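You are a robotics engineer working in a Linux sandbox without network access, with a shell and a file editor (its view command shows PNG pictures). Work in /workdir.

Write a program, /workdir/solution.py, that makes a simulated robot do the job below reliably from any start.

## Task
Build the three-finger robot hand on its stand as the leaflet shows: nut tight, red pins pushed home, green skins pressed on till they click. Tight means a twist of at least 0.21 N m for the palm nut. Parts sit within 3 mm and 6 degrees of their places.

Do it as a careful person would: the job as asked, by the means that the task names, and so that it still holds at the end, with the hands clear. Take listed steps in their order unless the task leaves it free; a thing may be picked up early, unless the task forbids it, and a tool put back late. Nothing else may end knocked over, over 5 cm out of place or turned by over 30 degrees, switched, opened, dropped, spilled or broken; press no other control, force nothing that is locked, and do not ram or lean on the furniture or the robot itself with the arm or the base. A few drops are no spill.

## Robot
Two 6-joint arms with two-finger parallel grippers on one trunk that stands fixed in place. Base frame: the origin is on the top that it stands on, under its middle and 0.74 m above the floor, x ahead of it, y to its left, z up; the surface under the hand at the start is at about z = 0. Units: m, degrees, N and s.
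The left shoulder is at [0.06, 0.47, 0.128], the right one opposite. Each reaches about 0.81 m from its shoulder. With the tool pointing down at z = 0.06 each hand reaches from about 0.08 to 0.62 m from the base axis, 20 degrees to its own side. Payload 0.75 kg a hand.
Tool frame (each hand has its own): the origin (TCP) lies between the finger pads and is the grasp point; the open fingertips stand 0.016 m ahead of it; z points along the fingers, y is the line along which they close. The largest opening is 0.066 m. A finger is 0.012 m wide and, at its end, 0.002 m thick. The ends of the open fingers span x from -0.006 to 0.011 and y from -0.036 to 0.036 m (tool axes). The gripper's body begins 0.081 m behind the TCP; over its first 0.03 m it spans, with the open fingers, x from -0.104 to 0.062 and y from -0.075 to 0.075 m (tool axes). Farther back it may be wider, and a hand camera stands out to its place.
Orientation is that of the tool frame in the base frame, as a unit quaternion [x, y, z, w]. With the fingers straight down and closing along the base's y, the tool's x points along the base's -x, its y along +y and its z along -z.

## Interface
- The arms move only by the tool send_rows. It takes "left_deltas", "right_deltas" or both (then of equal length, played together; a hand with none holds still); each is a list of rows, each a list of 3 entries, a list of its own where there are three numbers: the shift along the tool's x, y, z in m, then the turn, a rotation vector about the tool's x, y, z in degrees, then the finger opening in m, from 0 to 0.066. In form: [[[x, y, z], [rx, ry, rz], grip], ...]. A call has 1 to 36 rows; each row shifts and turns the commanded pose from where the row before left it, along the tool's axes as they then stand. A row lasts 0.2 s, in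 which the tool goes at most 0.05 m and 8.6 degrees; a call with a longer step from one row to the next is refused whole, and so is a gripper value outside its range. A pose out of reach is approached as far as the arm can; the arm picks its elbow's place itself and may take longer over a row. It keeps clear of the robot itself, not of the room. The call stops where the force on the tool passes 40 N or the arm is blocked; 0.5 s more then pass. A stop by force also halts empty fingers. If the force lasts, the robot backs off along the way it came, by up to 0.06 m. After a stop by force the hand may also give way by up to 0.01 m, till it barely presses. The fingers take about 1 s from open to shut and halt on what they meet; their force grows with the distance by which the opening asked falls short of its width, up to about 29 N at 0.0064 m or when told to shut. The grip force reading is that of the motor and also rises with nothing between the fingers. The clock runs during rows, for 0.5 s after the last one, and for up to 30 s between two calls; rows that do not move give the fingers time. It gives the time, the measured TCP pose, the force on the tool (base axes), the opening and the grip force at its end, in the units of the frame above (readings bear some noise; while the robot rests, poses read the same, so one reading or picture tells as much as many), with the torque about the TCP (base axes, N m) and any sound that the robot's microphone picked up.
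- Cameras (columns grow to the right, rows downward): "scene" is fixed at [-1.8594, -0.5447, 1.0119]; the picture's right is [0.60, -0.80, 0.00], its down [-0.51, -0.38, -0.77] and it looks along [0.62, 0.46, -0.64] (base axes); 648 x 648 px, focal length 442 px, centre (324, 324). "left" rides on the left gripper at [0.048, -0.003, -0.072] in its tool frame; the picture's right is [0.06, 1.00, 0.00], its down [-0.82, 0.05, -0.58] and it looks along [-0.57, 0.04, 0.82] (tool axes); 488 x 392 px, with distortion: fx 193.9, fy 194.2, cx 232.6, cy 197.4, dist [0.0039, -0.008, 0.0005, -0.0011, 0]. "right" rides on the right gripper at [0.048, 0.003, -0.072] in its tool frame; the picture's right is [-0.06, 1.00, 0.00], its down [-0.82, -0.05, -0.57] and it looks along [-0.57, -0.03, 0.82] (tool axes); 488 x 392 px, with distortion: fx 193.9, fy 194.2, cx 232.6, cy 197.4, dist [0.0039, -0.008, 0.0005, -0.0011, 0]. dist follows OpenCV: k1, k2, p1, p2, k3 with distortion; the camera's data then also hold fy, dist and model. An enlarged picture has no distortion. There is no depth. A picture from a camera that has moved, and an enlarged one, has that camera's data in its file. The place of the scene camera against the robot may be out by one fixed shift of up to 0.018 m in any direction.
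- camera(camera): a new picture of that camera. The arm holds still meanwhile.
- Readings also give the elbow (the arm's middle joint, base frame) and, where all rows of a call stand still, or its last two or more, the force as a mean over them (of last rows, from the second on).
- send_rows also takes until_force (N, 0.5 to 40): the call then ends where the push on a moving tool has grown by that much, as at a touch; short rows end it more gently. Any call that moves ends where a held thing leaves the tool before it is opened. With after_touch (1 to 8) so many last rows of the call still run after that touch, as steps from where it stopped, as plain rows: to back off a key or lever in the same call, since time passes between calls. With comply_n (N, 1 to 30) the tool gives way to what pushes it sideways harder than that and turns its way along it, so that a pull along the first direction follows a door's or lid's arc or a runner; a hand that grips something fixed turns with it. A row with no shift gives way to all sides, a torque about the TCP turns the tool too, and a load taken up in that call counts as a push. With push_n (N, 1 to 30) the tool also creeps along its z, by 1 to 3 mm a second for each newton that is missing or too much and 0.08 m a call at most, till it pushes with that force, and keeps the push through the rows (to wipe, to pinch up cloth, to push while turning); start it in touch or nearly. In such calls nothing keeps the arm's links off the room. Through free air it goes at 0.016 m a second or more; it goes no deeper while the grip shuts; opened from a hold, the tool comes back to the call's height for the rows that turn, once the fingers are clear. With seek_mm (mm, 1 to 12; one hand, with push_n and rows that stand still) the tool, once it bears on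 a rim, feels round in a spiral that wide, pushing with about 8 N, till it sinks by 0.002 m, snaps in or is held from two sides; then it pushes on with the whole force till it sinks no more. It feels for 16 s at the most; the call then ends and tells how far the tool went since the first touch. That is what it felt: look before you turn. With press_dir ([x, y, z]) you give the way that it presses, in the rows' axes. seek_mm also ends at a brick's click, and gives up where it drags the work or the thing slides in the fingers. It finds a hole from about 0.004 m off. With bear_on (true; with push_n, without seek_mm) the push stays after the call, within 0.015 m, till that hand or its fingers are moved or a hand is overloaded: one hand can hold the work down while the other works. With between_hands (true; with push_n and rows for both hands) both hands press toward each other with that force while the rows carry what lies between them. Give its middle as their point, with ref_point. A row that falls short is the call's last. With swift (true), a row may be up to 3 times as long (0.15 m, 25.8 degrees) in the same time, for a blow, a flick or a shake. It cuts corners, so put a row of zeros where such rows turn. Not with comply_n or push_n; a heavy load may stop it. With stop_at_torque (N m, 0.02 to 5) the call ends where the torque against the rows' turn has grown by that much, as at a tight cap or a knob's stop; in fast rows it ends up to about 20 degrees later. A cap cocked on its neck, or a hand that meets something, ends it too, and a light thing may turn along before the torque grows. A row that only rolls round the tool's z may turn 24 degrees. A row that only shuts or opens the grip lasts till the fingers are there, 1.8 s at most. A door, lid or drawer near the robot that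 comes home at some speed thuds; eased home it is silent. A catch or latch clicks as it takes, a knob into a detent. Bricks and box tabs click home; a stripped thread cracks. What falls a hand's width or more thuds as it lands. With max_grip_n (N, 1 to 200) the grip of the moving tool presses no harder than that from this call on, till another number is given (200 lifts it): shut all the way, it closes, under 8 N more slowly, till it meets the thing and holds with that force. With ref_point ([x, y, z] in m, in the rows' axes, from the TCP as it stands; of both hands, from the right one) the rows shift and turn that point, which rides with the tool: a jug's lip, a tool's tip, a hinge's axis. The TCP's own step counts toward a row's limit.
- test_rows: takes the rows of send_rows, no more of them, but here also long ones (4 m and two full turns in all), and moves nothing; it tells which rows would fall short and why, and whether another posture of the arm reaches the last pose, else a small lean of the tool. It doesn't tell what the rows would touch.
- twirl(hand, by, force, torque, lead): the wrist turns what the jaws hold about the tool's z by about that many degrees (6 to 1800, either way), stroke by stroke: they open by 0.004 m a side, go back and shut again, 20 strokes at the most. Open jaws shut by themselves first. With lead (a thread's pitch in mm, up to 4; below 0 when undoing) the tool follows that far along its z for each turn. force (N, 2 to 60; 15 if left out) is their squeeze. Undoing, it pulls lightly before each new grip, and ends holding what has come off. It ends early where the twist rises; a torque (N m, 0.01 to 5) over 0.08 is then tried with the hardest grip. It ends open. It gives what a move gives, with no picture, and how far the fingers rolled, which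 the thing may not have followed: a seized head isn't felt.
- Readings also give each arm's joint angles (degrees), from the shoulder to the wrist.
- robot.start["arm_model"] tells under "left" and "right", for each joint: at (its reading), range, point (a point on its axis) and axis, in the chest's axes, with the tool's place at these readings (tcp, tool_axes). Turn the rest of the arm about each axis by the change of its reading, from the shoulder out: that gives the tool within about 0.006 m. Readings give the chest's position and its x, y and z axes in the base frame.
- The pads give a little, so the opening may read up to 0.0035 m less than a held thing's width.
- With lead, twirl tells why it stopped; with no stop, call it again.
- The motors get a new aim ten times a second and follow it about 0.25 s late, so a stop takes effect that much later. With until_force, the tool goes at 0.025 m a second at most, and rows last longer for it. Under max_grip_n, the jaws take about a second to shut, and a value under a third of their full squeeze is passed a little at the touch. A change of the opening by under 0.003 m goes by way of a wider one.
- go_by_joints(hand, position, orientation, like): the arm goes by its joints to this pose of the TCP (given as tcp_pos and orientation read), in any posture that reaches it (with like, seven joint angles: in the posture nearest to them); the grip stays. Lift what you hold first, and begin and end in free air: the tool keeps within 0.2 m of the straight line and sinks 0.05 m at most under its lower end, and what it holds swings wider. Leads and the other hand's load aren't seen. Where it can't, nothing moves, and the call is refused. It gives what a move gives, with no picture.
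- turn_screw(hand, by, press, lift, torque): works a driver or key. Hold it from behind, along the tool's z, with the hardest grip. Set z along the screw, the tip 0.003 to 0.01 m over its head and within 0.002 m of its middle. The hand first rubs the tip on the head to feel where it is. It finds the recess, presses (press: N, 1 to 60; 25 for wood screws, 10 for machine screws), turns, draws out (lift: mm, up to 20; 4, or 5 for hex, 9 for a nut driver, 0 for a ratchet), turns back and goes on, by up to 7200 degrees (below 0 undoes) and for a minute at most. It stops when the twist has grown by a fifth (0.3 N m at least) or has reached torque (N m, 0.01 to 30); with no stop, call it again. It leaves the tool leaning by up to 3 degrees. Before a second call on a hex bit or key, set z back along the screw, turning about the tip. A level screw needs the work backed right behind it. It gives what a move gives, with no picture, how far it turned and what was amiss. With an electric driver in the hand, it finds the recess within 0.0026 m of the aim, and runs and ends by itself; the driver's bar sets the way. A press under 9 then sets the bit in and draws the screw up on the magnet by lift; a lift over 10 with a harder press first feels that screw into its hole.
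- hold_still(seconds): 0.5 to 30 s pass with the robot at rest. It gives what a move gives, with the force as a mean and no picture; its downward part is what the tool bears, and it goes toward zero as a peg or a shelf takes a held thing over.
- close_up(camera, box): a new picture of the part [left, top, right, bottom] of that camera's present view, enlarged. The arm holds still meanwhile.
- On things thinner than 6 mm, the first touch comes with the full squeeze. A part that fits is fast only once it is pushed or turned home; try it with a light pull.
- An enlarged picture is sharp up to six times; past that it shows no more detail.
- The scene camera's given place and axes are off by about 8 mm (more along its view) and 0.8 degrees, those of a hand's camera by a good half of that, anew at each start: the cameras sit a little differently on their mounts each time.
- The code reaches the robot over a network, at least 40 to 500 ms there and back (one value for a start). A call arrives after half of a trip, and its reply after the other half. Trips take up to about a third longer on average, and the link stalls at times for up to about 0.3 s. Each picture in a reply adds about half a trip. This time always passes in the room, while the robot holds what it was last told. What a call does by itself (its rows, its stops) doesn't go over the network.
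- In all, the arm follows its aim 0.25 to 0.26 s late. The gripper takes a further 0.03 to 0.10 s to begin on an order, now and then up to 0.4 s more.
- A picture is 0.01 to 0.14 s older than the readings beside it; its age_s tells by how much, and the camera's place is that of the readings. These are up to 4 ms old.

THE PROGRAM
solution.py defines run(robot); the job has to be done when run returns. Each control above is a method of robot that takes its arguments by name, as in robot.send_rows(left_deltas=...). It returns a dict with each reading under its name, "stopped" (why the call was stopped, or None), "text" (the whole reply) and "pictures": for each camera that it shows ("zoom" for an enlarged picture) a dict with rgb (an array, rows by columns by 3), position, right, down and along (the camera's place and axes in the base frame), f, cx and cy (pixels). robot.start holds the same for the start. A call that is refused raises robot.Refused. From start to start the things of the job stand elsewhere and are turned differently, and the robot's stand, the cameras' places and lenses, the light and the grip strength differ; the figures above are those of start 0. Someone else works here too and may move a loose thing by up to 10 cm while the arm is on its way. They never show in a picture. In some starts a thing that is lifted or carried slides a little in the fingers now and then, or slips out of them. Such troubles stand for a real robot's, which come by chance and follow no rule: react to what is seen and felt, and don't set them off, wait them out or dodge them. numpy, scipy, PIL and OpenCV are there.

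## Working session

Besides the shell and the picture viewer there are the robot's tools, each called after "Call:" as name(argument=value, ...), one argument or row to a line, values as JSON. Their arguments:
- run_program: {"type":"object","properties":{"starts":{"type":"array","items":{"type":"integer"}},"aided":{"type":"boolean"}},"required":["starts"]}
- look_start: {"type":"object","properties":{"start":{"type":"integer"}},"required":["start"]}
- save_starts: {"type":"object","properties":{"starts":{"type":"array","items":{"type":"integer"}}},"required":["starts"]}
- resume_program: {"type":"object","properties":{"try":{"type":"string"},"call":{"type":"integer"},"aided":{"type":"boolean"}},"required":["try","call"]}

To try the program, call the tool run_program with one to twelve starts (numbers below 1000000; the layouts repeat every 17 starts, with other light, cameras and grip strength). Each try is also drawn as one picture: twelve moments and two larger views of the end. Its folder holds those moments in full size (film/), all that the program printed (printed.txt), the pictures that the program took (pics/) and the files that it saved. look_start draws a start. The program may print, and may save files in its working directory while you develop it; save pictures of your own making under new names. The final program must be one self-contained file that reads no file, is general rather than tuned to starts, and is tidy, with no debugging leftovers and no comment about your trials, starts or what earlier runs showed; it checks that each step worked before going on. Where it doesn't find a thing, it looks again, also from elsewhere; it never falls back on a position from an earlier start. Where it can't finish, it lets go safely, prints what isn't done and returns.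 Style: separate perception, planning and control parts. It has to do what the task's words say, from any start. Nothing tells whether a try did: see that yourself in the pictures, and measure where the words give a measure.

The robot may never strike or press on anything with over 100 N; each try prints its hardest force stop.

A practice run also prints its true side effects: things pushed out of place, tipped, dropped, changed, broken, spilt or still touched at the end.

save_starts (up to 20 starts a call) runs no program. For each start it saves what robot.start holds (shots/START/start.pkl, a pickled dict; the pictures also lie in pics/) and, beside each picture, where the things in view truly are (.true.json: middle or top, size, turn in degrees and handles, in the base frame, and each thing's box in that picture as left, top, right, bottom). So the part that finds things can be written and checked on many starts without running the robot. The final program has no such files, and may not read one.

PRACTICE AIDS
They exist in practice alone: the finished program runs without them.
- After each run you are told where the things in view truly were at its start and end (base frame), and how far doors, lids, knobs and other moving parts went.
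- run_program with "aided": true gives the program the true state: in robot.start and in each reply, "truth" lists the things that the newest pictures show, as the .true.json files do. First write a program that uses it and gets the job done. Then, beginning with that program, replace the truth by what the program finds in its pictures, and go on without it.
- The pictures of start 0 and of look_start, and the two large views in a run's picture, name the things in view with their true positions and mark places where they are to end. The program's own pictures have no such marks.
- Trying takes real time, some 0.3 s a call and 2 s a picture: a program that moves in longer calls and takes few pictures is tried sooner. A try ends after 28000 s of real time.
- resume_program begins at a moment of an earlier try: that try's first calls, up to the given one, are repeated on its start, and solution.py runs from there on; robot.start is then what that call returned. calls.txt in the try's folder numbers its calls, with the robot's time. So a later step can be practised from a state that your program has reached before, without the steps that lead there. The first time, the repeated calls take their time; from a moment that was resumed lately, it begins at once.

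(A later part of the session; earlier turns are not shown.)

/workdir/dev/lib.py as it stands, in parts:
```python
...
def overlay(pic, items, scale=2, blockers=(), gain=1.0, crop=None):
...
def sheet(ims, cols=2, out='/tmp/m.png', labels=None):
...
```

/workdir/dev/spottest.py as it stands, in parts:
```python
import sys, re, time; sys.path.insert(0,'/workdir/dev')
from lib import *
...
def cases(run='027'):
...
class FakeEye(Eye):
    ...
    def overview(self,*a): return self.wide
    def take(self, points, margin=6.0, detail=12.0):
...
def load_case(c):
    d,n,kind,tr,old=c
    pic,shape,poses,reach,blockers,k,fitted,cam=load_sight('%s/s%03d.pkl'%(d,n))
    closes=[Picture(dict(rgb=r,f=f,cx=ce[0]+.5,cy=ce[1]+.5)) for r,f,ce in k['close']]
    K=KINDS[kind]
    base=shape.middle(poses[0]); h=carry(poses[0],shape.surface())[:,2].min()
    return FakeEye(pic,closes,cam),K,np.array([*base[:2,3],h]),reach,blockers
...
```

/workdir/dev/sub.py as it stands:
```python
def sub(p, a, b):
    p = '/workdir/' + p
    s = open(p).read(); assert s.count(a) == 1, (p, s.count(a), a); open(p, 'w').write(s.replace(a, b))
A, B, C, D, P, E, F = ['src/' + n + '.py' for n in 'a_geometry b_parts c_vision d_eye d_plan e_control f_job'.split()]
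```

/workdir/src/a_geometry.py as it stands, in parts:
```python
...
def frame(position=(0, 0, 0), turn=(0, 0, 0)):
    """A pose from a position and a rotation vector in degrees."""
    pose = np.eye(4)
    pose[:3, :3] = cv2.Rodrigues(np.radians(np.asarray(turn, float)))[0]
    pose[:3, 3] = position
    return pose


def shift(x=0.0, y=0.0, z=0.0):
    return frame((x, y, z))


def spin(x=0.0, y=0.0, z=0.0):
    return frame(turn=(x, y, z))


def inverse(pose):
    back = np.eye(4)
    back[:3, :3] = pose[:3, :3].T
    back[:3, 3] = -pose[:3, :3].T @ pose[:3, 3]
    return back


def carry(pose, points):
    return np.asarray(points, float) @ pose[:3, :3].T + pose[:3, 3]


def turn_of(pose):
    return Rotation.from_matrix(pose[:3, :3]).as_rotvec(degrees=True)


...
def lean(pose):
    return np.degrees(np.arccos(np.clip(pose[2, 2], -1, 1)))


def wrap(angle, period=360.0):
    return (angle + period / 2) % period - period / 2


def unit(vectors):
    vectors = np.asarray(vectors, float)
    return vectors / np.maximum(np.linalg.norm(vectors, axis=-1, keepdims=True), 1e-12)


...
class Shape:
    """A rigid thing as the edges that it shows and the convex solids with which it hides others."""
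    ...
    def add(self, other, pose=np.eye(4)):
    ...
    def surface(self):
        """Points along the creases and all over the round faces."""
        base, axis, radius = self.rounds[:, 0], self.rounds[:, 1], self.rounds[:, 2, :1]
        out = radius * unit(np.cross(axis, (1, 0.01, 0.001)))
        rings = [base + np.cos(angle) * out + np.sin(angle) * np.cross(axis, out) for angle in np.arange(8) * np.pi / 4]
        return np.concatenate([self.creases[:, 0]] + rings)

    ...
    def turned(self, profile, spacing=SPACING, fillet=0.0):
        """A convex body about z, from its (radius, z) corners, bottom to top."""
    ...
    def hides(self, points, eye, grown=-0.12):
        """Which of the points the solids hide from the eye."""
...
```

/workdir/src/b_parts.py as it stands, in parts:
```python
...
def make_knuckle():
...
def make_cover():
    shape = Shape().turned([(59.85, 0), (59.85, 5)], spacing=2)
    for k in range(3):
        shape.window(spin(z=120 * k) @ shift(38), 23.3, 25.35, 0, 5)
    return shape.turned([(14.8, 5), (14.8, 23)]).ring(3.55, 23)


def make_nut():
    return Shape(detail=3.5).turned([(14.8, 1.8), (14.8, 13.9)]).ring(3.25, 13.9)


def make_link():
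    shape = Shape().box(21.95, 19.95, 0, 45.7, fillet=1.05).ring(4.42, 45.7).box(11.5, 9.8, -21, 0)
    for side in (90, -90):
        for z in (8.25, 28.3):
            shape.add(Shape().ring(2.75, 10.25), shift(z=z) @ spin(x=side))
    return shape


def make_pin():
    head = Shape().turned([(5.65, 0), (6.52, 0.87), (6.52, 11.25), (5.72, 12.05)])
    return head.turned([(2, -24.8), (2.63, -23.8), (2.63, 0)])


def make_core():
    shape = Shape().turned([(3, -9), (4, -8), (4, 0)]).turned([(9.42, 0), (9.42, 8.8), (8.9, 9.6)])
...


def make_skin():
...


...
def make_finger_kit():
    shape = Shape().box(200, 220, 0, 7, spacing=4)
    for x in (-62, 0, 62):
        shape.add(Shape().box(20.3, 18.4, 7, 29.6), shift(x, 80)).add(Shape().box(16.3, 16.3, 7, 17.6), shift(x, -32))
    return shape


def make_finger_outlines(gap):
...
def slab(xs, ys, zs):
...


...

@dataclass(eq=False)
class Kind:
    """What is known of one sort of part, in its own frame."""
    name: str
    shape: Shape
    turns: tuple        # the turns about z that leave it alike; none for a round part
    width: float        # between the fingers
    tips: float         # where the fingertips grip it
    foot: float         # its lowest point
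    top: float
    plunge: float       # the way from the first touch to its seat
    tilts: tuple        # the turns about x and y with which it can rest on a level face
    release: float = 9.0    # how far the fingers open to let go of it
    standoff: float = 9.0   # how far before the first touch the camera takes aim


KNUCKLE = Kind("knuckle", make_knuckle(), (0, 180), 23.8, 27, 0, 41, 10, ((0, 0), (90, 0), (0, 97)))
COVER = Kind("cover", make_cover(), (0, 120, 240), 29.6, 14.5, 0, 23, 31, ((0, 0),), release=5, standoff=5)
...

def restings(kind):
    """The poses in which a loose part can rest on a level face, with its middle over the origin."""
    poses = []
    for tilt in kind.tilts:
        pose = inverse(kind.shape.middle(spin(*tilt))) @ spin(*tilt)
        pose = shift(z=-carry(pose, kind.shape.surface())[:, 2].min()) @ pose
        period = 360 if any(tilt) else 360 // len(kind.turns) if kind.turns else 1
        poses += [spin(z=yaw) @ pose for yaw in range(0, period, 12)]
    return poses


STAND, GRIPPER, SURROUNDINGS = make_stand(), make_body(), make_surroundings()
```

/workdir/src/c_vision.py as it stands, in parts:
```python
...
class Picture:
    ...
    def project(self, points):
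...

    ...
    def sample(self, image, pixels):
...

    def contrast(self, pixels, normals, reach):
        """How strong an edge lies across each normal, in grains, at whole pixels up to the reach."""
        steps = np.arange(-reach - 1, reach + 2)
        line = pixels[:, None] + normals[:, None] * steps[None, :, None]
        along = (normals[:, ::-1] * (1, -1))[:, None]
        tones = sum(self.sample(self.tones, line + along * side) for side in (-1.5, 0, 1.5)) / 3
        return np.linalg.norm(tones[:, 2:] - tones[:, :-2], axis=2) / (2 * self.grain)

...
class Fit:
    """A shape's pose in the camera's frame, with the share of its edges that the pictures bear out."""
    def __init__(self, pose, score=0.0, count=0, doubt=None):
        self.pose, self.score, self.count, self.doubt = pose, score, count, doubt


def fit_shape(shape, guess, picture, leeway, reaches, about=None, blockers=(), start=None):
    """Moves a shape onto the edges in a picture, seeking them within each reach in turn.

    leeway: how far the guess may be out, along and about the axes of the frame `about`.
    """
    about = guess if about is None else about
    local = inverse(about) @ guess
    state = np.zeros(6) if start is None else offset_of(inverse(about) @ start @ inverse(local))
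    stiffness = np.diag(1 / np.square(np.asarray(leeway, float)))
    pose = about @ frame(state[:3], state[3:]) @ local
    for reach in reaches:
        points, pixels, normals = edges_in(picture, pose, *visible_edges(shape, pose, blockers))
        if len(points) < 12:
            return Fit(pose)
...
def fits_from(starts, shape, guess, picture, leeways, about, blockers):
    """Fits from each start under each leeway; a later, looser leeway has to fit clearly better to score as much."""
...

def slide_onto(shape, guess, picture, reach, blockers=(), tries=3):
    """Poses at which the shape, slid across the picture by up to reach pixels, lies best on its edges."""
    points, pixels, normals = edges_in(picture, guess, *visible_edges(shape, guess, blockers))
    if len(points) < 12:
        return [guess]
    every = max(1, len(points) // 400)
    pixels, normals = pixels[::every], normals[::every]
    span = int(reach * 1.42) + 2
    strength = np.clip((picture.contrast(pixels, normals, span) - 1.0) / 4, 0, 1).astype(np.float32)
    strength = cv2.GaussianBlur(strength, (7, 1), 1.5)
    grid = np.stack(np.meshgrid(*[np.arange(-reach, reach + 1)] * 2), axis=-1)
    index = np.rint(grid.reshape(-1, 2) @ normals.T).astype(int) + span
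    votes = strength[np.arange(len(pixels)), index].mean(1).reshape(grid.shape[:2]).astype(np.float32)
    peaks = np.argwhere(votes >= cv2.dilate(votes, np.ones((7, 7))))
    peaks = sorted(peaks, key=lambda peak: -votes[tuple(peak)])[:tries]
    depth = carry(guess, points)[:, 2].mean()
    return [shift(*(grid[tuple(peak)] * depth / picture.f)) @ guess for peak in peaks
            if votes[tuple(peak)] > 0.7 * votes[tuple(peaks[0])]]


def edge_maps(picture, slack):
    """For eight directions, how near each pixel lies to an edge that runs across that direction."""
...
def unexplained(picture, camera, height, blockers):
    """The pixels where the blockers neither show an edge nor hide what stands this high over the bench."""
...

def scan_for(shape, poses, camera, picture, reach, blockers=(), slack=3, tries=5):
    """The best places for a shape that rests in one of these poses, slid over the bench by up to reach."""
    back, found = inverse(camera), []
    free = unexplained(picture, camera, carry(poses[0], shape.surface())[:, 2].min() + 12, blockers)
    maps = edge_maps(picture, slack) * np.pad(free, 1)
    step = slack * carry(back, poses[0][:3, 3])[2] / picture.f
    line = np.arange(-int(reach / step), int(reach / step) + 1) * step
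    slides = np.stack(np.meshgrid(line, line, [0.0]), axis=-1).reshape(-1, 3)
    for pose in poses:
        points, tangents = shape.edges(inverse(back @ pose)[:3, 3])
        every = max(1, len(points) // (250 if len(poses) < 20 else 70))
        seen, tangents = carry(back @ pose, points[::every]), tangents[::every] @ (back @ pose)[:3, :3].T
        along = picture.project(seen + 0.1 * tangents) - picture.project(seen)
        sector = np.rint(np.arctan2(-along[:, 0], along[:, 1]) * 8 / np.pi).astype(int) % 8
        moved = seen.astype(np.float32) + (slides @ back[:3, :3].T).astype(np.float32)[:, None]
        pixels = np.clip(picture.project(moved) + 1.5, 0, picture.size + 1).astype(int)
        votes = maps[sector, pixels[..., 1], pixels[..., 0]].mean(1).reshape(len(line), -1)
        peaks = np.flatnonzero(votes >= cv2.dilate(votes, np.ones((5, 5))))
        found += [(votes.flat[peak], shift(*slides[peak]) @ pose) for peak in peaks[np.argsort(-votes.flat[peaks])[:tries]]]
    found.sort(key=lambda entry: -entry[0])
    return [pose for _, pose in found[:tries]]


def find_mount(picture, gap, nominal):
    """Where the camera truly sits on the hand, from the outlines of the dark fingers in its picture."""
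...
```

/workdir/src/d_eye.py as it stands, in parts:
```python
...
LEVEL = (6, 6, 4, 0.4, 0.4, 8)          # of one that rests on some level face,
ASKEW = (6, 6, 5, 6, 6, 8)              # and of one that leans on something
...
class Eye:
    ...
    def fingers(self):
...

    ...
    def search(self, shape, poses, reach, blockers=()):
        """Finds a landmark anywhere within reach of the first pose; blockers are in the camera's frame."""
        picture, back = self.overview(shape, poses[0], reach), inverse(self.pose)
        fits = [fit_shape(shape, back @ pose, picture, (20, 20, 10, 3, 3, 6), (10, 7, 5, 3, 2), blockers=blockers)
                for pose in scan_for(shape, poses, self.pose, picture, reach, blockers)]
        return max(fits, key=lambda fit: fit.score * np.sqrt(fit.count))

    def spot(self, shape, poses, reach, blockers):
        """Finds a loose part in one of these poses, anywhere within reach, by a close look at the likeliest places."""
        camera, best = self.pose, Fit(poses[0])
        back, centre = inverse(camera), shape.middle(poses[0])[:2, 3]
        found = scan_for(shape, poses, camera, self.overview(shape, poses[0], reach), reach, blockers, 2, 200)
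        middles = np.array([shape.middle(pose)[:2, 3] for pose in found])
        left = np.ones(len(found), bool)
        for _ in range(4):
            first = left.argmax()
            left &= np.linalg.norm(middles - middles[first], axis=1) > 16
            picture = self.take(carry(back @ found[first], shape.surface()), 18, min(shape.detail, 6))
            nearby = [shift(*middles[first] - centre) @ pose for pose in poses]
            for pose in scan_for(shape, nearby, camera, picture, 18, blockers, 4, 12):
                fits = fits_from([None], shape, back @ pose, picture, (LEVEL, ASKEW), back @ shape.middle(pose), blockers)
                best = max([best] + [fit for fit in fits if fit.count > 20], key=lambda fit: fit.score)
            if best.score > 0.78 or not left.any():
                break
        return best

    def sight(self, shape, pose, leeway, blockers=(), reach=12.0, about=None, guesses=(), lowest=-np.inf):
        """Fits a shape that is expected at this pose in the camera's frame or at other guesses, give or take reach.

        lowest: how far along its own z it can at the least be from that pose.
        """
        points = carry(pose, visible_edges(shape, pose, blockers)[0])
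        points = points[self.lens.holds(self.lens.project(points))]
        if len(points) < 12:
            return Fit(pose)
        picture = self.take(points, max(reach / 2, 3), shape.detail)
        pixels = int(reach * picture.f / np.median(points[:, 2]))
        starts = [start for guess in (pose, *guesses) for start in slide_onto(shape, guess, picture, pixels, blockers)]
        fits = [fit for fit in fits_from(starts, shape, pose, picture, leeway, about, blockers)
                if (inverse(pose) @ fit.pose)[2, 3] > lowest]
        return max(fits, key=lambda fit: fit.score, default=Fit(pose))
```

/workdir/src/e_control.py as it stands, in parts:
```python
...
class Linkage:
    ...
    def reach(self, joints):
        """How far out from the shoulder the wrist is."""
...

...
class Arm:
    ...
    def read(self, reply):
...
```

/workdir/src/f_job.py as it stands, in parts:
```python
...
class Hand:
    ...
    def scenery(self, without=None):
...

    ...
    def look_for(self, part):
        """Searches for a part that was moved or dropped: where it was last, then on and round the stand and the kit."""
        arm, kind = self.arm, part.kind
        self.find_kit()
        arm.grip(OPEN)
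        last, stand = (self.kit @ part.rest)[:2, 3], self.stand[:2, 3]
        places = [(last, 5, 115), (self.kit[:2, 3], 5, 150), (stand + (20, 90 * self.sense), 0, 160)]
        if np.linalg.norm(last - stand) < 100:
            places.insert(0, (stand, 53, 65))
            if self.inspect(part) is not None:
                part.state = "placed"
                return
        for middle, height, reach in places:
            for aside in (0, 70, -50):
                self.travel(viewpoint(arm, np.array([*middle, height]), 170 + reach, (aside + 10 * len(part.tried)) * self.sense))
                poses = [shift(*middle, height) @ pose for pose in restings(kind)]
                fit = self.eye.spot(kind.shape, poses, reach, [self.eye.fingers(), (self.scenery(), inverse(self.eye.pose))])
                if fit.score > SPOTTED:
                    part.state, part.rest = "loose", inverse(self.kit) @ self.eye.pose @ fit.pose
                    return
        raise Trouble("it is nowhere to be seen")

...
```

```bash
cd /workdir && cat > /tmp/p5.py <<'EOF'
import sys; sys.path.insert(0,'/workdir/dev')
from sub import *
sub(B, '''    standoff: float = 9.0   # how far before the first touch the camera takes aim
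''', '''    standoff: float = 9.0   # how far before the first touch the camera takes aim
    colour: tuple = ()      # its hue and the heights between which it has it; none for a grey part
''')
a=open('/workdir/'+B).read()
i=a.index('KNUCKLE = Kind('); j=a.index('\n\n\n@dataclass(eq=False)\nclass Part')
a=a[:i]+'''KNUCKLE = Kind("knuckle", make_knuckle(), (0, 180), 23.8, 27, 0, 41, 10, ((0, 0), (90, 0), (0, 97)), colour=(212, 0, 42))
COVER = Kind("cover", make_cover(), (0, 120, 240), 29.6, 14.5, 0, 23, 31, ((0, 0),), release=5, standoff=5)
NUT = Kind("nut", make_nut(), (), 29.7, 5, 0, 14, 10, ((0, 0), (0, 25), (0, 90)), colour=(39, 0, 14))
LINK = Kind("link", make_link(), (0, 180), 19.8, 33, -21, 45.7, 21, ((0, 0), (90, 0), (0, 90)))
PIN = Kind("pin", make_pin(), (), 13.0, 0, -24.8, 12, 25, ((0, 81), (0, 90), (0, 101)), colour=(3, 0.5, 13))
CORE = Kind("core", make_core(), (), 18.8, 3.5, -9, 27.3, 9, ((0, 0), (0, 90), (0, 106), (0, 124)), colour=(39, 0.5, 9.5))
SKIN = Kind("skin", make_skin(), (), 18.8, 7, 0, 27, 17, ((0, 0), (0, 90)), colour=(145, 0, 28))'''+a[j:]
open('/workdir/'+B,'w').write(a)
sub(B, '''shift(x, -32))
    return shape
''', '''shift(x, -32))
        shape.add(Shape().turned([(4.3, 7), (4.3, 14)]), shift(x, -76.1))
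    return shape
''')
sub(C, '''    def contrast(self, pixels, normals, reach):
''', '''    def tinted(self, hue):
        """1 where the picture has this strong colour, else 0."""
        hsv = cv2.cvtColor(cv2.GaussianBlur(self.rgb.astype(np.float32) / 255, (0, 0), 1.0), cv2.COLOR_RGB2HSV)
        return ((np.abs(wrap(hsv[..., 0] - hue)) < 17) & (hsv[..., 1] > 0.42) & (hsv[..., 2] > 0.08)).astype(np.uint8)

    def contrast(self, pixels, normals, reach):
''')
sub(C, '''        self.pose, self.score, self.count, self.doubt = pose, score, count, doubt
''', '''        self.pose, self.score, self.count, self.doubt = pose, score, count, doubt

    def evidence(self):
        """How unlikely it is that so many edges fit by chance."""
        return (self.score - 0.35) * np.sqrt(self.count)


def colour_share(kind, pose, picture):
    """How much of a posed part shows its colour where it should."""
    hue, bottom, top = kind.colour
    points, middle = kind.shape.surface(), np.array([0, 0, (bottom + top) / 2])
    points = points[(points[:, 2] > bottom) & (points[:, 2] < top)]
    points = points[~kind.shape.hides(points, inverse(pose)[:3, 3])]
    pixels = picture.project(carry(pose, middle + 0.85 * (points - middle)))
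    return picture.sample(picture.tinted(hue), pixels[None]).mean() if len(points) else 0.0
''')
sub(C, '''def scan_for(shape, poses, camera, picture, reach, blockers=(), slack=3, tries=5):
    """The best places for a shape that rests in one of these poses, slid over the bench by up to reach."""
    back, found = inverse(camera), []
    free = unexplained(picture, camera, carry(poses[0], shape.surface())[:, 2].min() + 12, blockers)
    maps = edge_maps(picture, slack) * np.pad(free, 1)
    step = slack * carry(back, poses[0][:3, 3])[2] / picture.f
    line''', '''def scan_for(shape, poses, camera, picture, reach, blockers=(), slack=3, colour=()):
    """The places for a shape that rests in one of these poses, slid over the bench by up to reach; best first."""
    back, found = inverse(camera), []
    free = unexplained(picture, camera, carry(poses[0], shape.surface())[:, 2].min() + 12, blockers)
    step = slack * carry(back, poses[0][:3, 3])[2] / picture.f
    if colour:
        patches = cv2.morphologyEx(picture.tinted(colour[0]) & free, cv2.MORPH_OPEN, np.ones((2 * slack - 1,) * 2))
        free &= cv2.distanceTransform(1 - patches, cv2.DIST_L2, 3) * step / slack < 26
    maps = edge_maps(picture, slack) * np.pad(free, 1)
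    line''')
sub(C, '''        votes = maps[sector, pixels[..., 1], pixels[..., 0]].mean(1).reshape(len(line), -1)
        peaks = np.flatnonzero(votes >= cv2.dilate(votes, np.ones((5, 5))))
        found += [(votes.flat[peak], shift(*slides[peak]) @ pose) for peak in peaks[np.argsort(-votes.flat[peaks])[:tries]]]
    found.sort(key=lambda entry: -entry[0])
    return [pose for _, pose in found[:tries]]
''', '''        votes = maps[sector, pixels[..., 1], pixels[..., 0]].mean(1).reshape(len(line), -1) * np.sqrt(len(points))
        if colour:
            pixels = picture.project(carry(back, slides + carry(pose, (0, 0, np.mean(colour[1:])))))
            votes *= picture.sample(cv2.dilate(patches, np.ones((4 * slack + 1,) * 2)), pixels.reshape(len(line), -1, 2))
        peaks = np.flatnonzero(votes >= cv2.dilate(votes, np.ones((5, 5))))
        found += [(votes.flat[peak], shift(*slides[peak]) @ pose) for peak in peaks[np.argsort(-votes.flat[peaks])[:5]]]
    return [pose for vote, pose in sorted(found, key=lambda entry: -entry[0]) if vote > 0]


def distinct(shape, poses, apart, count):
    """The first so many poses that differ from those before them: in their place, or by 25 degrees."""
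    kept, middle = [], np.r_[shape.middle(np.eye(4))[:3, 3], 1]
    for pose in poses:
        if len(kept) < count and all(np.linalg.norm((pose - other) @ middle) > apart[0]
                                     or np.linalg.norm(turn_of(inverse(other) @ pose)) > apart[1] for other in kept):
            kept.append(pose)
    return kept
''')
sub(D, '''                for pose in scan_for(shape, poses, self.pose, picture, reach, blockers)]
        return max(fits, key=lambda fit: fit.score * np.sqrt(fit.count))
''', '''                for pose in scan_for(shape, poses, self.pose, picture, reach, blockers)[:5]]
        return max(fits, key=lambda fit: fit.score * np.sqrt(fit.count), default=Fit(back @ poses[0]))
''')
a=open('/workdir/'+D).read()
i=a.index('    def spot('); j=a.index('    def sight(')
a=a[:i]+'''    def spot(self, kind, place, reach, blockers):
        """Finds a loose part anywhere within reach of a place, by a close look at the likeliest spots."""
        shape, camera, back, poses = kind.shape, self.pose, inverse(self.pose), restings(kind)
        picture, fits = self.overview(shape, shift(*place), reach), [Fit(back)]
        found = scan_for(shape, [shift(*place) @ pose for pose in poses], camera, picture, reach, blockers, 2, kind.colour)
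        for likely in distinct(shape, found, (22, 360), 4):
            picture = self.take(carry(back @ likely, shape.surface()), 18, min(shape.detail, 6))
            nearby = [shift(*shape.middle(likely)[:2, 3], place[2]) @ pose for pose in poses]
            for pose in distinct(shape, scan_for(shape, nearby, camera, picture, 18, blockers, 4, kind.colour), (5, 15), 12):
                for fit in fits_from([None], shape, back @ pose, picture, (LEVEL, ASKEW), back @ shape.middle(pose), blockers):
                    if kind.colour:
                        fit.score += 0.3 * (colour_share(kind, fit.pose, picture) - fit.score)
                    fits.append(fit)
            if max(fits, key=Fit.evidence).score > 0.75:
                break
        return max(fits, key=Fit.evidence)

'''+a[j:]
open('/workdir/'+D,'w').write(a)
sub(F, '''                poses = [shift(*middle, height) @ pose for pose in restings(kind)]
                fit = self.eye.spot(kind.shape, poses, reach, [self.eye.fingers(), (self.scenery(), inverse(self.eye.pose))])
''', '''                fit = self.eye.spot(kind, (*middle, height), reach, [self.eye.fingers(), (self.scenery(), inverse(self.eye.pose))])
''')
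EOF
python3 /tmp/p5.py && timeout 570 python3 dev/spottest.py link core pin 2>&1 | tail -70
```

```text
130 v061 core    old 0.54 new 0.00 n  0 bad  lean   0  d225 truelean 0.0 looks 0  18.1s
130 v063 core    old 0.42 new 0.00 n  0 bad  lean   0  d225 truelean 0.0 looks 0  15.4s
130 v065 core    old 0.53 new 0.00 n  0 bad  lean   0  d225 truelean 0.0 looks 0  16.0s
131 v051 core    old 0.65 new 0.78 n133 GOOD lean 124  d  7 truelean 125.0 looks 1  18.9s
131 v053 core    old 0.57 new 0.82 n132 GOOD lean 124  d  6 truelean 125.0 looks 1  18.1s
131 v055 core    old 0.70 new 0.79 n136 GOOD lean 121  d  7 truelean 125.0 looks 1  18.5s
132 v073 core    old 0.53 new 0.65 n115 GOOD lean  96  d  6 truelean 93.0 looks 1f 19.6s
132 v075 core    old 0.77 new 0.82 n119 GOOD lean  91  d  6 truelean 93.0 looks 1  17.1s
133 v066 core    old 0.60 new 0.73 n143 GOOD lean 106  d  3 truelean 109.0 looks 2  25.6s
133 v068 core    old 0.66 new 0.75 n142 GOOD lean 106  d  2 truelean 109.0 looks 2  18.9s
133 v070 core    old 0.62 new 0.74 n146 GOOD lean 106  d  2 truelean 109.0 looks 2  21.9s
134 v061 core    old 0.39 new 0.00 n  0 bad  lean   0  d279 truelean 0.0 looks 0  19.0s
134 v063 core    old 0.48 new 0.00 n  0 bad  lean   0  d279 truelean 0.0 looks 0  15.3s
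134 v065 core    old 0.93 new 0.00 n  0 bad  lean   0  d279 truelean 0.0 looks 0  17.7s
135 v056 core    old 0.49 new 0.00 n  0 bad  lean   0  d230 truelean 0.0 looks 0  19.0s
135 v058 core    old 0.51 new 0.00 n  0 bad  lean   0  d230 truelean 0.0 looks 0  15.6s
135 v060 core    old 0.49 new 0.00 n  0 bad  lean   0  d230 truelean 0.0 looks 0  15.8s
136 v060 core    old 0.67 new 0.82 n136 GOOD lean 124  d  5 truelean 124.0 looks 1  21.5s
137 v054 core    old 0.87 new 0.00 n  0 bad  lean   0  d235 truelean 0.0 looks 0  19.4s
138 v051 core    old 0.56 new 0.80 n136 GOOD lean 130  d  7 truelean 130.0 looks 1  19.6s
138 v053 core    old 0.51 new 0.79 n133 GOOD lean 130  d  7 truelean 130.0 looks 1  17.8s
138 v055 core    old 0.54 new 0.82 n134 GOOD lean 130  d  6 truelean 130.0 looks 1  23.3s
139 v049 core    old 0.64 new 0.75 n142 GOOD lean 106  d  4 truelean 105.0 looks 1  22.0s
139 v051 core    old 0.65 new 0.75 n140 GOOD lean 106  d  4 truelean 105.0 looks 1  20.2s
139 v053 core    old 0.46 new 0.57 n143 GOOD lean 105  d  5 truelean 105.0 looks 1f 25.9s
140 v086 core    old 0.79 new 0.77 n143 GOOD lean 106  d  9 truelean 105.0 looks 1  20.9s
141 v063 core    old 0.61 new 0.69 n136 GOOD lean  99  d  5 truelean 100.0 looks 2  24.7s
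141 v065 core    old 0.62 new 0.72 n137 GOOD lean 100  d  6 truelean 100.0 looks 1  21.1s
141 v067 core    old 0.72 new 0.81 n115 GOOD lean  96  d  6 truelean 100.0 looks 1  21.0s
130 v114 link    old 0.73 new 0.73 n250 GOOD lean  89  d  4 truelean 90.0 looks 4f 16.5s
131 v070 link    old 0.59 new 0.58 n162 bad  lean  98  d 20 truelean 110.0 looks 4  12.8s
131 v072 link    old 0.60 new 0.50 n198 bad  lean 103  d 13 truelean 110.0 looks 4  13.7s
131 v074 link    old 0.68 new 0.69 n188 bad  lean 103  d 16 truelean 110.0 looks 4  13.4s
132 v091 link    old 0.76 new 0.70 n 92 GOOD lean   0  d  8 truelean 0.0 looks 4f 12.9s
133 v089 link    old 0.66 new 0.71 n 77 GOOD lean   3  d  8 truelean 10.0 looks 4  14.3s
134 v083 link    old 0.76 new 0.76 n146 GOOD lean  91  d  6 truelean 92.0 looks 1  10.1s
135 v080 link    old 0.54 new 0.55 n217 GOOD lean  94  d 10 truelean 100.0 looks 4f 15.7s
135 v082 link    old 0.68 new 0.68 n143 GOOD lean  90  d 10 truelean 100.0 looks 4f 12.0s
136 v109 link    old 0.56 new 0.51 n183 bad  lean   2  d 30 truelean 0.0 looks 4  14.7s
136 v111 link    old 0.98 new 0.98 n 66 GOOD lean   0  d  6 truelean 0.0 looks 3f 12.2s
137 v106 link    old 0.45 new 0.42 n261 bad  lean  90  d110 truelean 0.0 looks 4f 14.9s
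137 v108 link    old 0.55 new 0.55 n142 bad  lean  90  d 38 truelean 0.0 looks 4f 15.9s
137 v110 link    old 0.51 new 0.43 n265 bad  lean  92  d109 truelean 0.0 looks 4f 13.9s
138 v103 link    old 0.81 new 0.81 n265 GOOD lean  96  d  6 truelean 97.0 looks 1  10.4s
139 v101 link    old 0.51 new 0.44 n135 bad  lean   0  d 34 truelean 90.0 looks 4f 13.8s
139 v103 link    old 0.53 new 0.51 n177 bad  lean   0  d 24 truelean 90.0 looks 4  13.6s
139 v105 link    old 0.49 new 0.42 n135 bad  lean   5  d 28 truelean 90.0 looks 4f 12.3s
140 v139 link    old 0.71 new 0.70 n253 GOOD lean  93  d  7 truelean 92.0 looks 4  17.1s
141 v090 link    old 0.66 new 0.66 n252 GOOD lean  90  d  7 truelean 90.0 looks 4  18.2s
130 v104 pin     old 0.76 new 0.80 n128 GOOD lean  99  d  3 truelean 99.0 looks 1  23.8s
131 v061 pin     old 0.89 new 0.89 n118 GOOD lean  92  d  7 truelean 90.0 looks 1  22.5s
132 v081 pin     old 0.80 new 0.88 n138 GOOD lean 101  d  7 truelean 101.0 looks 1  24.2s
133 v080 pin     old 0.79 new 0.85 n137 GOOD lean 101  d  4 truelean 100.0 looks 1  22.5s
134 v074 pin     old 0.93 new 0.95 n107 GOOD lean  90  d  4 truelean 90.0 looks 1  18.9s
135 v071 pin     old 0.89 new 0.91 n115 GOOD lean  90  d  3 truelean 90.0 looks 1  18.8s
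136 v066 pin     old 0.58 new 0.68 n108 bad  lean  81  d 29 truelean 101.0 looks 4  29.9s
136 v068 pin     old 0.61 new 0.71 n137 GOOD lean 101  d  6 truelean 101.0 looks 3  29.3s
136 v070 pin     old 0.58 new 0.68 n138 GOOD lean 100  d  5 truelean 101.0 looks 3f 28.9s
137 v063 pin     old 0.46 new 0.00 n  0 bad  lean   0  d265 truelean 90.0 looks 0  20.0s
```

```bash
cd /workdir && cat > /tmp/look.py <<'EOF'
import sys; sys.path.insert(0,'/workdir/dev')
from spottest import *
cs={c[0][-3:]+':%d'%c[1]:c for c in cases()}
ims=[];labs=[]
for a in sys.argv[1:]:
    c=cs[a]; eye,K,place,reach,bl=load_case(c)
    back=inverse(eye.cam)
    p,t=[x for x in c[3] if x[1]>5][0] if any(x[1]>5 for x in c[3]) else c[3][0]
    pic=eye.take(carry(back,[p]))
    nearby=[shift(*p[:2],place[2])@q for q in restings(K)]
    fits=[]
    for pose in distinct(K.shape, scan_for(K.shape,nearby,eye.cam,pic,18,bl,4,K.colour),(5,15),30):
        for f in fits_from([None],K.shape,back@pose,pic,(LEVEL,ASKEW),back@K.shape.middle(pose),bl): fits.append(f)
    k=max(range(len(fits)),key=lambda i:fits[i].evidence()); f=fits[k]
    print(a,'fake' if hasattr(pic,'fake') else 'real','rank',k//2,'score %.2f n %d'%(f.score,f.count),K.shape.middle(eye.cam@f.pose)[:3,3],'lean %.0f'%lean(eye.cam@f.pose),p,t,'grain %.2f'%pic.grain)
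    ims.append(overlay(pic,[(K.shape,f.pose)],1.2,bl)); labs.append(a)
sheet(ims,3,labels=labs)
EOF
python3 /tmp/look.py 139:101 139:103 131:70 135:80 137:108 136:66
```

```text
139:101 real rank 22 score 0.44 n 135 [ 240.41 -349.83   45.19] lean 0 [ 251. -357.   14.] 90.0 grain 0.84
139:103 real rank 9 score 0.53 n 135 [ 252.7  -351.46   38.57] lean 6 [ 251. -357.   14.] 90.0 grain 0.86
131:70 real rank 0 score 0.60 n 143 [ 218.16 -321.96   22.24] lean 90 [ 216. -325.   37.] 110.0 grain 1.44
135:80 real rank 0 score 0.56 n 224 [ 134.08 -190.6    11.46] lean 95 [ 136. -195.   22.] 100.0 grain 0.87
137:108 fake rank 15 score 0.59 n 51 [ 216.04 -195.64   15.51] lean 92 [ 224. -206.   42.] 0.0 grain 0.39
136:66 real rank 1 score 0.47 n 126 [ 132.83 -268.68   13.26] lean 94 [ 138. -265.   17.] 101.0 grain 0.66
```

View /tmp/m.png

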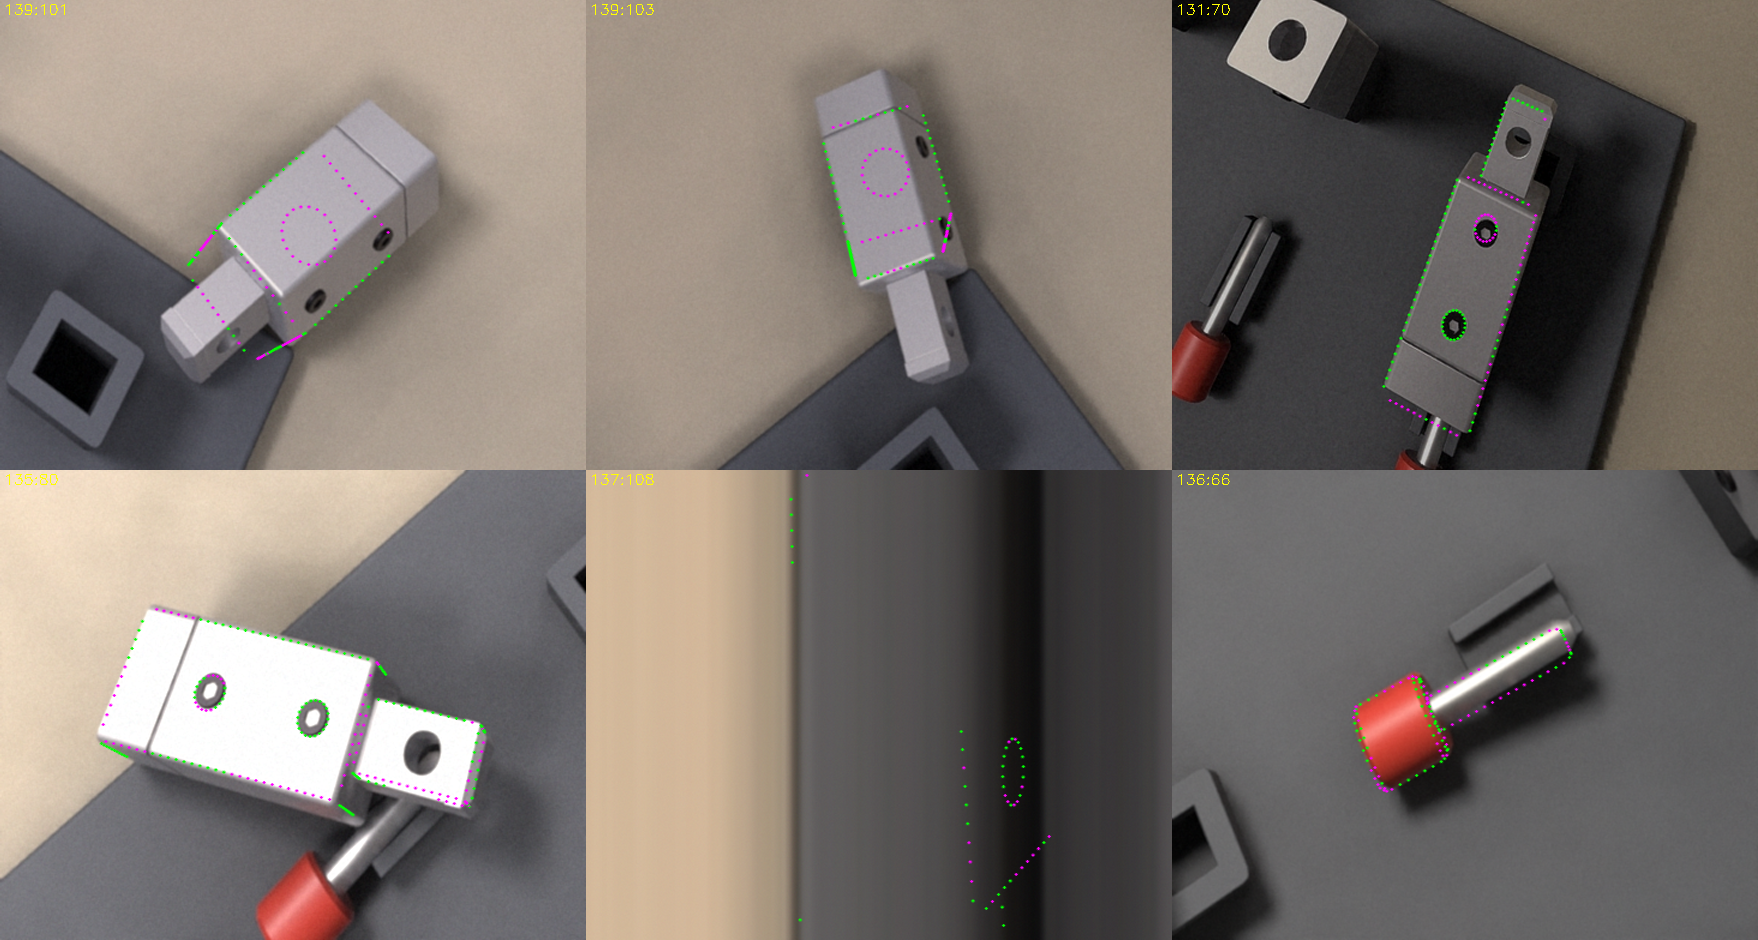

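```bash
cd /workdir && cat > /tmp/p6.py <<'EOF'
import sys; sys.path.insert(0,'/workdir/dev')
from sub import *
a=open('/workdir/'+B).read()
i=a.index('KNUCKLE = Kind('); j=a.index('\n\n\n@dataclass(eq=False)\nclass Part')
a=a[:i]+'''KNUCKLE = Kind("knuckle", make_knuckle(), (0, 180), 23.8, 27, 0, 41, 10, ((0, 0), (90, 90), (97, 0)), colour=(212, 0, 42))
COVER = Kind("cover", make_cover(), (0, 120, 240), 29.6, 14.5, 0, 23, 31, ((0, 0),), release=5, standoff=5)
NUT = Kind("nut", make_nut(), (), 29.7, 5, 0, 14, 10, ((0, 0), (25, 0), (90, 0)), colour=(39, 0, 14))
LINK = Kind("link", make_link(), (0, 180), 19.8, 33, -21, 45.7, 21,
            ((0, 0), (90, 0), (90, 90), (90, 30), (90, 60), (90, 120), (90, 150), (110, 0), (110, 90)))
PIN = Kind("pin", make_pin(), (), 13.0, 0, -24.8, 12, 25, ((81, 0), (90, 0), (101, 0)), colour=(3, 0.5, 13))
CORE = Kind("core", make_core(), (), 18.8, 3.5, -9, 27.3, 9, ((0, 0), (106, 0), (124, 0), (90, 0)), colour=(39, 0.5, 9.5))
SKIN = Kind("skin", make_skin(), (), 18.8, 7, 0, 27, 17, ((0, 0), (90, 0)), colour=(145, 0, 28))'''+a[j:]
i=a.index('def restings('); j=a.index('\n\n\nSTAND, GRIPPER')
a=a[:i]+'''def restings(kind, tilts):
    """The poses in which a loose part rests on a level face with these tilts, with its middle over the origin."""
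    poses = []
    for tilt, roll in tilts:
        pose = spin(y=tilt) @ spin(z=roll)
        pose = inverse(kind.shape.middle(pose)) @ pose
        pose = shift(z=-carry(pose, kind.shape.surface())[:, 2].min()) @ pose
        period = 360 if tilt else 360 // len(kind.turns) if kind.turns else 1
        poses += [spin(z=yaw) @ pose for yaw in range(0, period, 12)]
    return poses'''+a[j:]
open('/workdir/'+B,'w').write(a)
sub(B, "# the turns about x and y with which it can rest on a level face", "# the (lean, roll) with which it may come to rest, the three likeliest first")
sub(C, '''        moved = seen.astype(np.float32) + (slides @ back[:3, :3].T).astype(np.float32)[:, None]
        pixels = np.clip(picture.project(moved) + 1.5, 0, picture.size + 1).astype(int)
        votes = maps[sector, pixels[..., 1], pixels[..., 0]].mean(1).reshape(len(line), -1) * np.sqrt(len(points))
        if colour:
            pixels = picture.project(carry(back, slides + carry(pose, (0, 0, np.mean(colour[1:])))))
            votes *= picture.sample(cv2.dilate(patches, np.ones((4 * slack + 1,) * 2)), pixels.reshape(len(line), -1, 2))
        peaks = np.flatnonzero(votes >= cv2.dilate(votes, np.ones((5, 5))))
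        found += [(votes.flat[peak], shift(*slides[peak]) @ pose) for peak in peaks[np.argsort(-votes.flat[peaks])[:5]]]
    return [pose for vote, pose in sorted(found, key=lambda entry: -entry[0]) if vote > 0]
''', '''        votes = np.ones(slides.shape[:2], np.float32)
        if colour:
            votes *= picture.sample(beside, picture.project(carry(back, slides + carry(pose, (0, 0, np.mean(colour[1:])))))) < 6
        moved = seen.astype(np.float32) + (slides[votes > 0] @ back[:3, :3].T).astype(np.float32)[:, None]
        pixels = np.clip(picture.project(moved) + 1.5, 0, picture.size + 1).astype(int)
        votes[votes > 0] = maps[sector, pixels[..., 1], pixels[..., 0]].mean(1) * np.sqrt(len(points))
        peaks = np.argwhere((votes > 0) & (votes >= cv2.dilate(votes, np.ones((5, 5)))))
        found += [(votes[i, j], shift(*slides[i, j]) @ pose) for i, j in peaks[np.argsort(-votes[tuple(peaks.T)])[:5]]]
    return [pose for _, pose in sorted(found, key=lambda entry: -entry[0])]
''')
sub(C, '''        free &= cv2.distanceTransform(1 - patches, cv2.DIST_L2, 3) * step / slack < 26
''', '''        beside = cv2.distanceTransform(1 - patches, cv2.DIST_L2, 3) * np.float32(step / slack)
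''')
sub(C, "axis=-1).reshape(-1, 3)\n    for pose in poses:", "axis=-1)[:, :, 0]\n    for pose in poses:")
sub(C, '''def distinct(shape, poses, apart, count):
    """The first so many poses that differ from those before them: in their place, or by 25 degrees."""
''', '''def distinct(shape, poses, apart, count):
    """The first so many poses that are apart from those before them, by a distance or by an angle."""
''')
sub(C, '''def slide_onto(''', '''def polish(shape, fit, picture, camera, blockers, rounds=16):
    """The best fit that turns up when this one is shaken out of its rut again and again."""
    random = np.random.default_rng(0)
    for _ in range(rounds):
        middle = inverse(camera) @ shape.middle(camera @ fit.pose)
        shaken = shift(*unit(middle[:3, 3]) * random.normal(0, 8)) @ middle @ frame(turn=random.normal(0, 6, 3))
        other = fit_shape(shape, shaken @ inverse(middle) @ fit.pose, picture, (6, 6, 8, 8, 8, 8), (9, 6, 4, 2, 2), shaken, blockers)
        if other.evidence() > fit.evidence() and carry(camera @ other.pose, shape.surface())[:, 2].min() > -5:
            fit = other
    return fit


def slide_onto(''')
a=open('/workdir/'+D).read()
i=a.index('    def spot('); j=a.index('    def sight(')
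a=a[:i]+'''    def spot(self, kind, place, reach, blockers):
        """Finds a loose part anywhere within reach of a place, by a close look at the likeliest spots."""
        shape, best = kind.shape, Fit(np.eye(4))
        poses = [shift(*place) @ pose for pose in restings(kind, kind.tilts[:3])]
        found = scan_for(shape, poses, self.pose, self.overview(shape, shift(*place), reach), reach, blockers, 2, kind.colour)
        for likely in distinct(shape, found, (22, 360), 4):
            best = max(best, self.make_out(kind, (*shape.middle(likely)[:2, 3], place[2]), blockers), key=Fit.evidence)
            if best.score > 0.75:
                break
        return best

    def make_out(self, kind, place, blockers):
        """How a loose part lies at about this place."""
        shape, camera, back, fits = kind.shape, self.pose, inverse(self.pose), [Fit(np.eye(4))]
        size = kind.top - kind.foot
        picture = self.take(carry(back @ shift(*place), slab((-size / 2, size / 2), (-size / 2, size / 2), (0, 25))), 12, shape.detail)
        poses = [shift(*place) @ pose for pose in restings(kind, kind.tilts)]
        for pose in distinct(shape, scan_for(shape, poses, camera, picture, 18, blockers, 4, kind.colour), (5, 15), 16):
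            fits += fits_from([None], shape, back @ pose, picture, (LEVEL, ASKEW), back @ shape.middle(pose), blockers)
        fits.sort(key=Fit.evidence, reverse=True)
        if fits[0].score < 0.8:
            fits += [polish(shape, fit, picture, camera, blockers) for fit in fits[:3] if fit.count]
        for fit in fits * bool(kind.colour):
            fit.score += 0.3 * (colour_share(kind, fit.pose, picture) - fit.score)
        return max(fits, key=Fit.evidence)

'''+a[j:]
open('/workdir/'+D,'w').write(a)
EOF
python3 /tmp/p6.py && timeout 578 python3 dev/spottest.py link pin 2>&1 | tail -70
```

```text
130 v114 link    old 0.73 new 0.78 n250 GOOD lean  89  d  4 truelean 90.0 looks 1  12.6s
131 v070 link    old 0.59 new 0.82 n207 GOOD lean 108  d  6 truelean 110.0 looks 1  11.5s
131 v072 link    old 0.60 new 0.81 n207 GOOD lean 109  d  6 truelean 110.0 looks 1  10.7s
131 v074 link    old 0.68 new 0.82 n263 GOOD lean 109  d  7 truelean 110.0 looks 1  11.6s
132 v091 link    old 0.76 new 0.68 n151 GOOD lean  81  d  7 truelean 92.0 looks 4f 21.6s
133 v089 link    old 0.66 new 0.81 n 77 GOOD lean   4  d  5 truelean 10.0 looks 4  27.5s
134 v083 link    old 0.76 new 0.76 n146 GOOD lean  91  d  6 truelean 92.0 looks 1  13.3s
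135 v080 link    old 0.54 new 0.70 n266 GOOD lean  98  d  3 truelean 100.0 looks 4f 25.5s
135 v082 link    old 0.68 new 0.72 n186 bad  lean  82  d 16 truelean 100.0 looks 4f 19.4s
136 v109 link    old 0.56 new 0.61 n135 bad  lean   7  d 25 truelean 0.0 looks 4  29.7s
136 v111 link    old 0.98 new 0.98 n 66 GOOD lean   0  d  6 truelean 0.0 looks 3f 21.1s
137 v106 link    old 0.45 new 0.62 n210 bad  lean 111  d103 truelean 0.0 looks 4f 25.0s
137 v108 link    old 0.55 new 0.56 n188 bad  lean  63  d 95 truelean 0.0 looks 4f 25.4s
137 v110 link    old 0.51 new 0.51 n265 bad  lean  84  d113 truelean 0.0 looks 4f 22.8s
138 v103 link    old 0.81 new 0.82 n265 GOOD lean  96  d  6 truelean 97.0 looks 1  10.1s
139 v101 link    old 0.51 new 0.69 n262 GOOD lean  93  d  4 truelean 90.0 looks 4f 24.6s
139 v103 link    old 0.53 new 0.77 n258 GOOD lean  90  d  4 truelean 90.0 looks 1  12.7s
139 v105 link    old 0.49 new 0.65 n255 GOOD lean  88  d  4 truelean 90.0 looks 4f 21.4s
140 v139 link    old 0.71 new 0.74 n253 GOOD lean  93  d  7 truelean 92.0 looks 4  23.8s
141 v090 link    old 0.66 new 0.68 n238 GOOD lean  89  d  7 truelean 90.0 looks 4  26.8s
130 v104 pin     old 0.76 new 0.85 n127 GOOD lean  99  d  3 truelean 99.0 looks 1   2.6s
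131 v061 pin     old 0.89 new 0.89 n118 GOOD lean  92  d  7 truelean 90.0 looks 1   2.0s
132 v081 pin     old 0.80 new 0.88 n138 GOOD lean 101  d  7 truelean 101.0 looks 1   2.5s
133 v080 pin     old 0.79 new 0.89 n138 GOOD lean 100  d  4 truelean 100.0 looks 1   2.9s
134 v074 pin     old 0.93 new 0.91 n116 GOOD lean  91  d  4 truelean 90.0 looks 1   2.3s
135 v071 pin     old 0.89 new 0.91 n115 GOOD lean  90  d  3 truelean 90.0 looks 1   2.3s
136 v066 pin     old 0.58 new 0.75 n136 GOOD lean 101  d  6 truelean 101.0 looks 3   7.6s
136 v068 pin     old 0.61 new 0.79 n128 GOOD lean 100  d  6 truelean 101.0 looks 1   2.9s
136 v070 pin     old 0.58 new 0.75 n138 GOOD lean 100  d  5 truelean 101.0 looks 1   2.5s
137 v063 pin     old 0.46 new 0.00 n  0 bad  lean 145  d287 truelean 90.0 looks 0   0.3s
137 v065 pin     old 0.43 new 0.53 n137 bad  lean 109  d  8 truelean 90.0 looks 1f  2.3s
137 v067 pin     old 0.46 new 0.00 n  0 bad  lean 145  d288 truelean 90.0 looks 0   0.2s
138 v094 pin     old 0.81 new 0.86 n118 GOOD lean  90  d  8 truelean 90.0 looks 1   2.0s
139 v092 pin     old 0.83 new 0.86 n107 GOOD lean  89  d  2 truelean 90.0 looks 1   2.2s
140 v092 pin     old 0.57 new 0.78 n138 GOOD lean 102  d  9 truelean 103.0 looks 3   8.0s
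140 v094 pin     old 0.54 new 0.78 n137 GOOD lean 103  d  9 truelean 103.0 looks 3   7.2s
140 v096 pin     old 0.56 new 0.79 n139 GOOD lean 102  d 10 truelean 103.0 looks 1   2.5s
141 v081 pin     old 0.72 new 0.80 n108 GOOD lean  90  d  6 truelean 90.0 looks 1   2.1s
```

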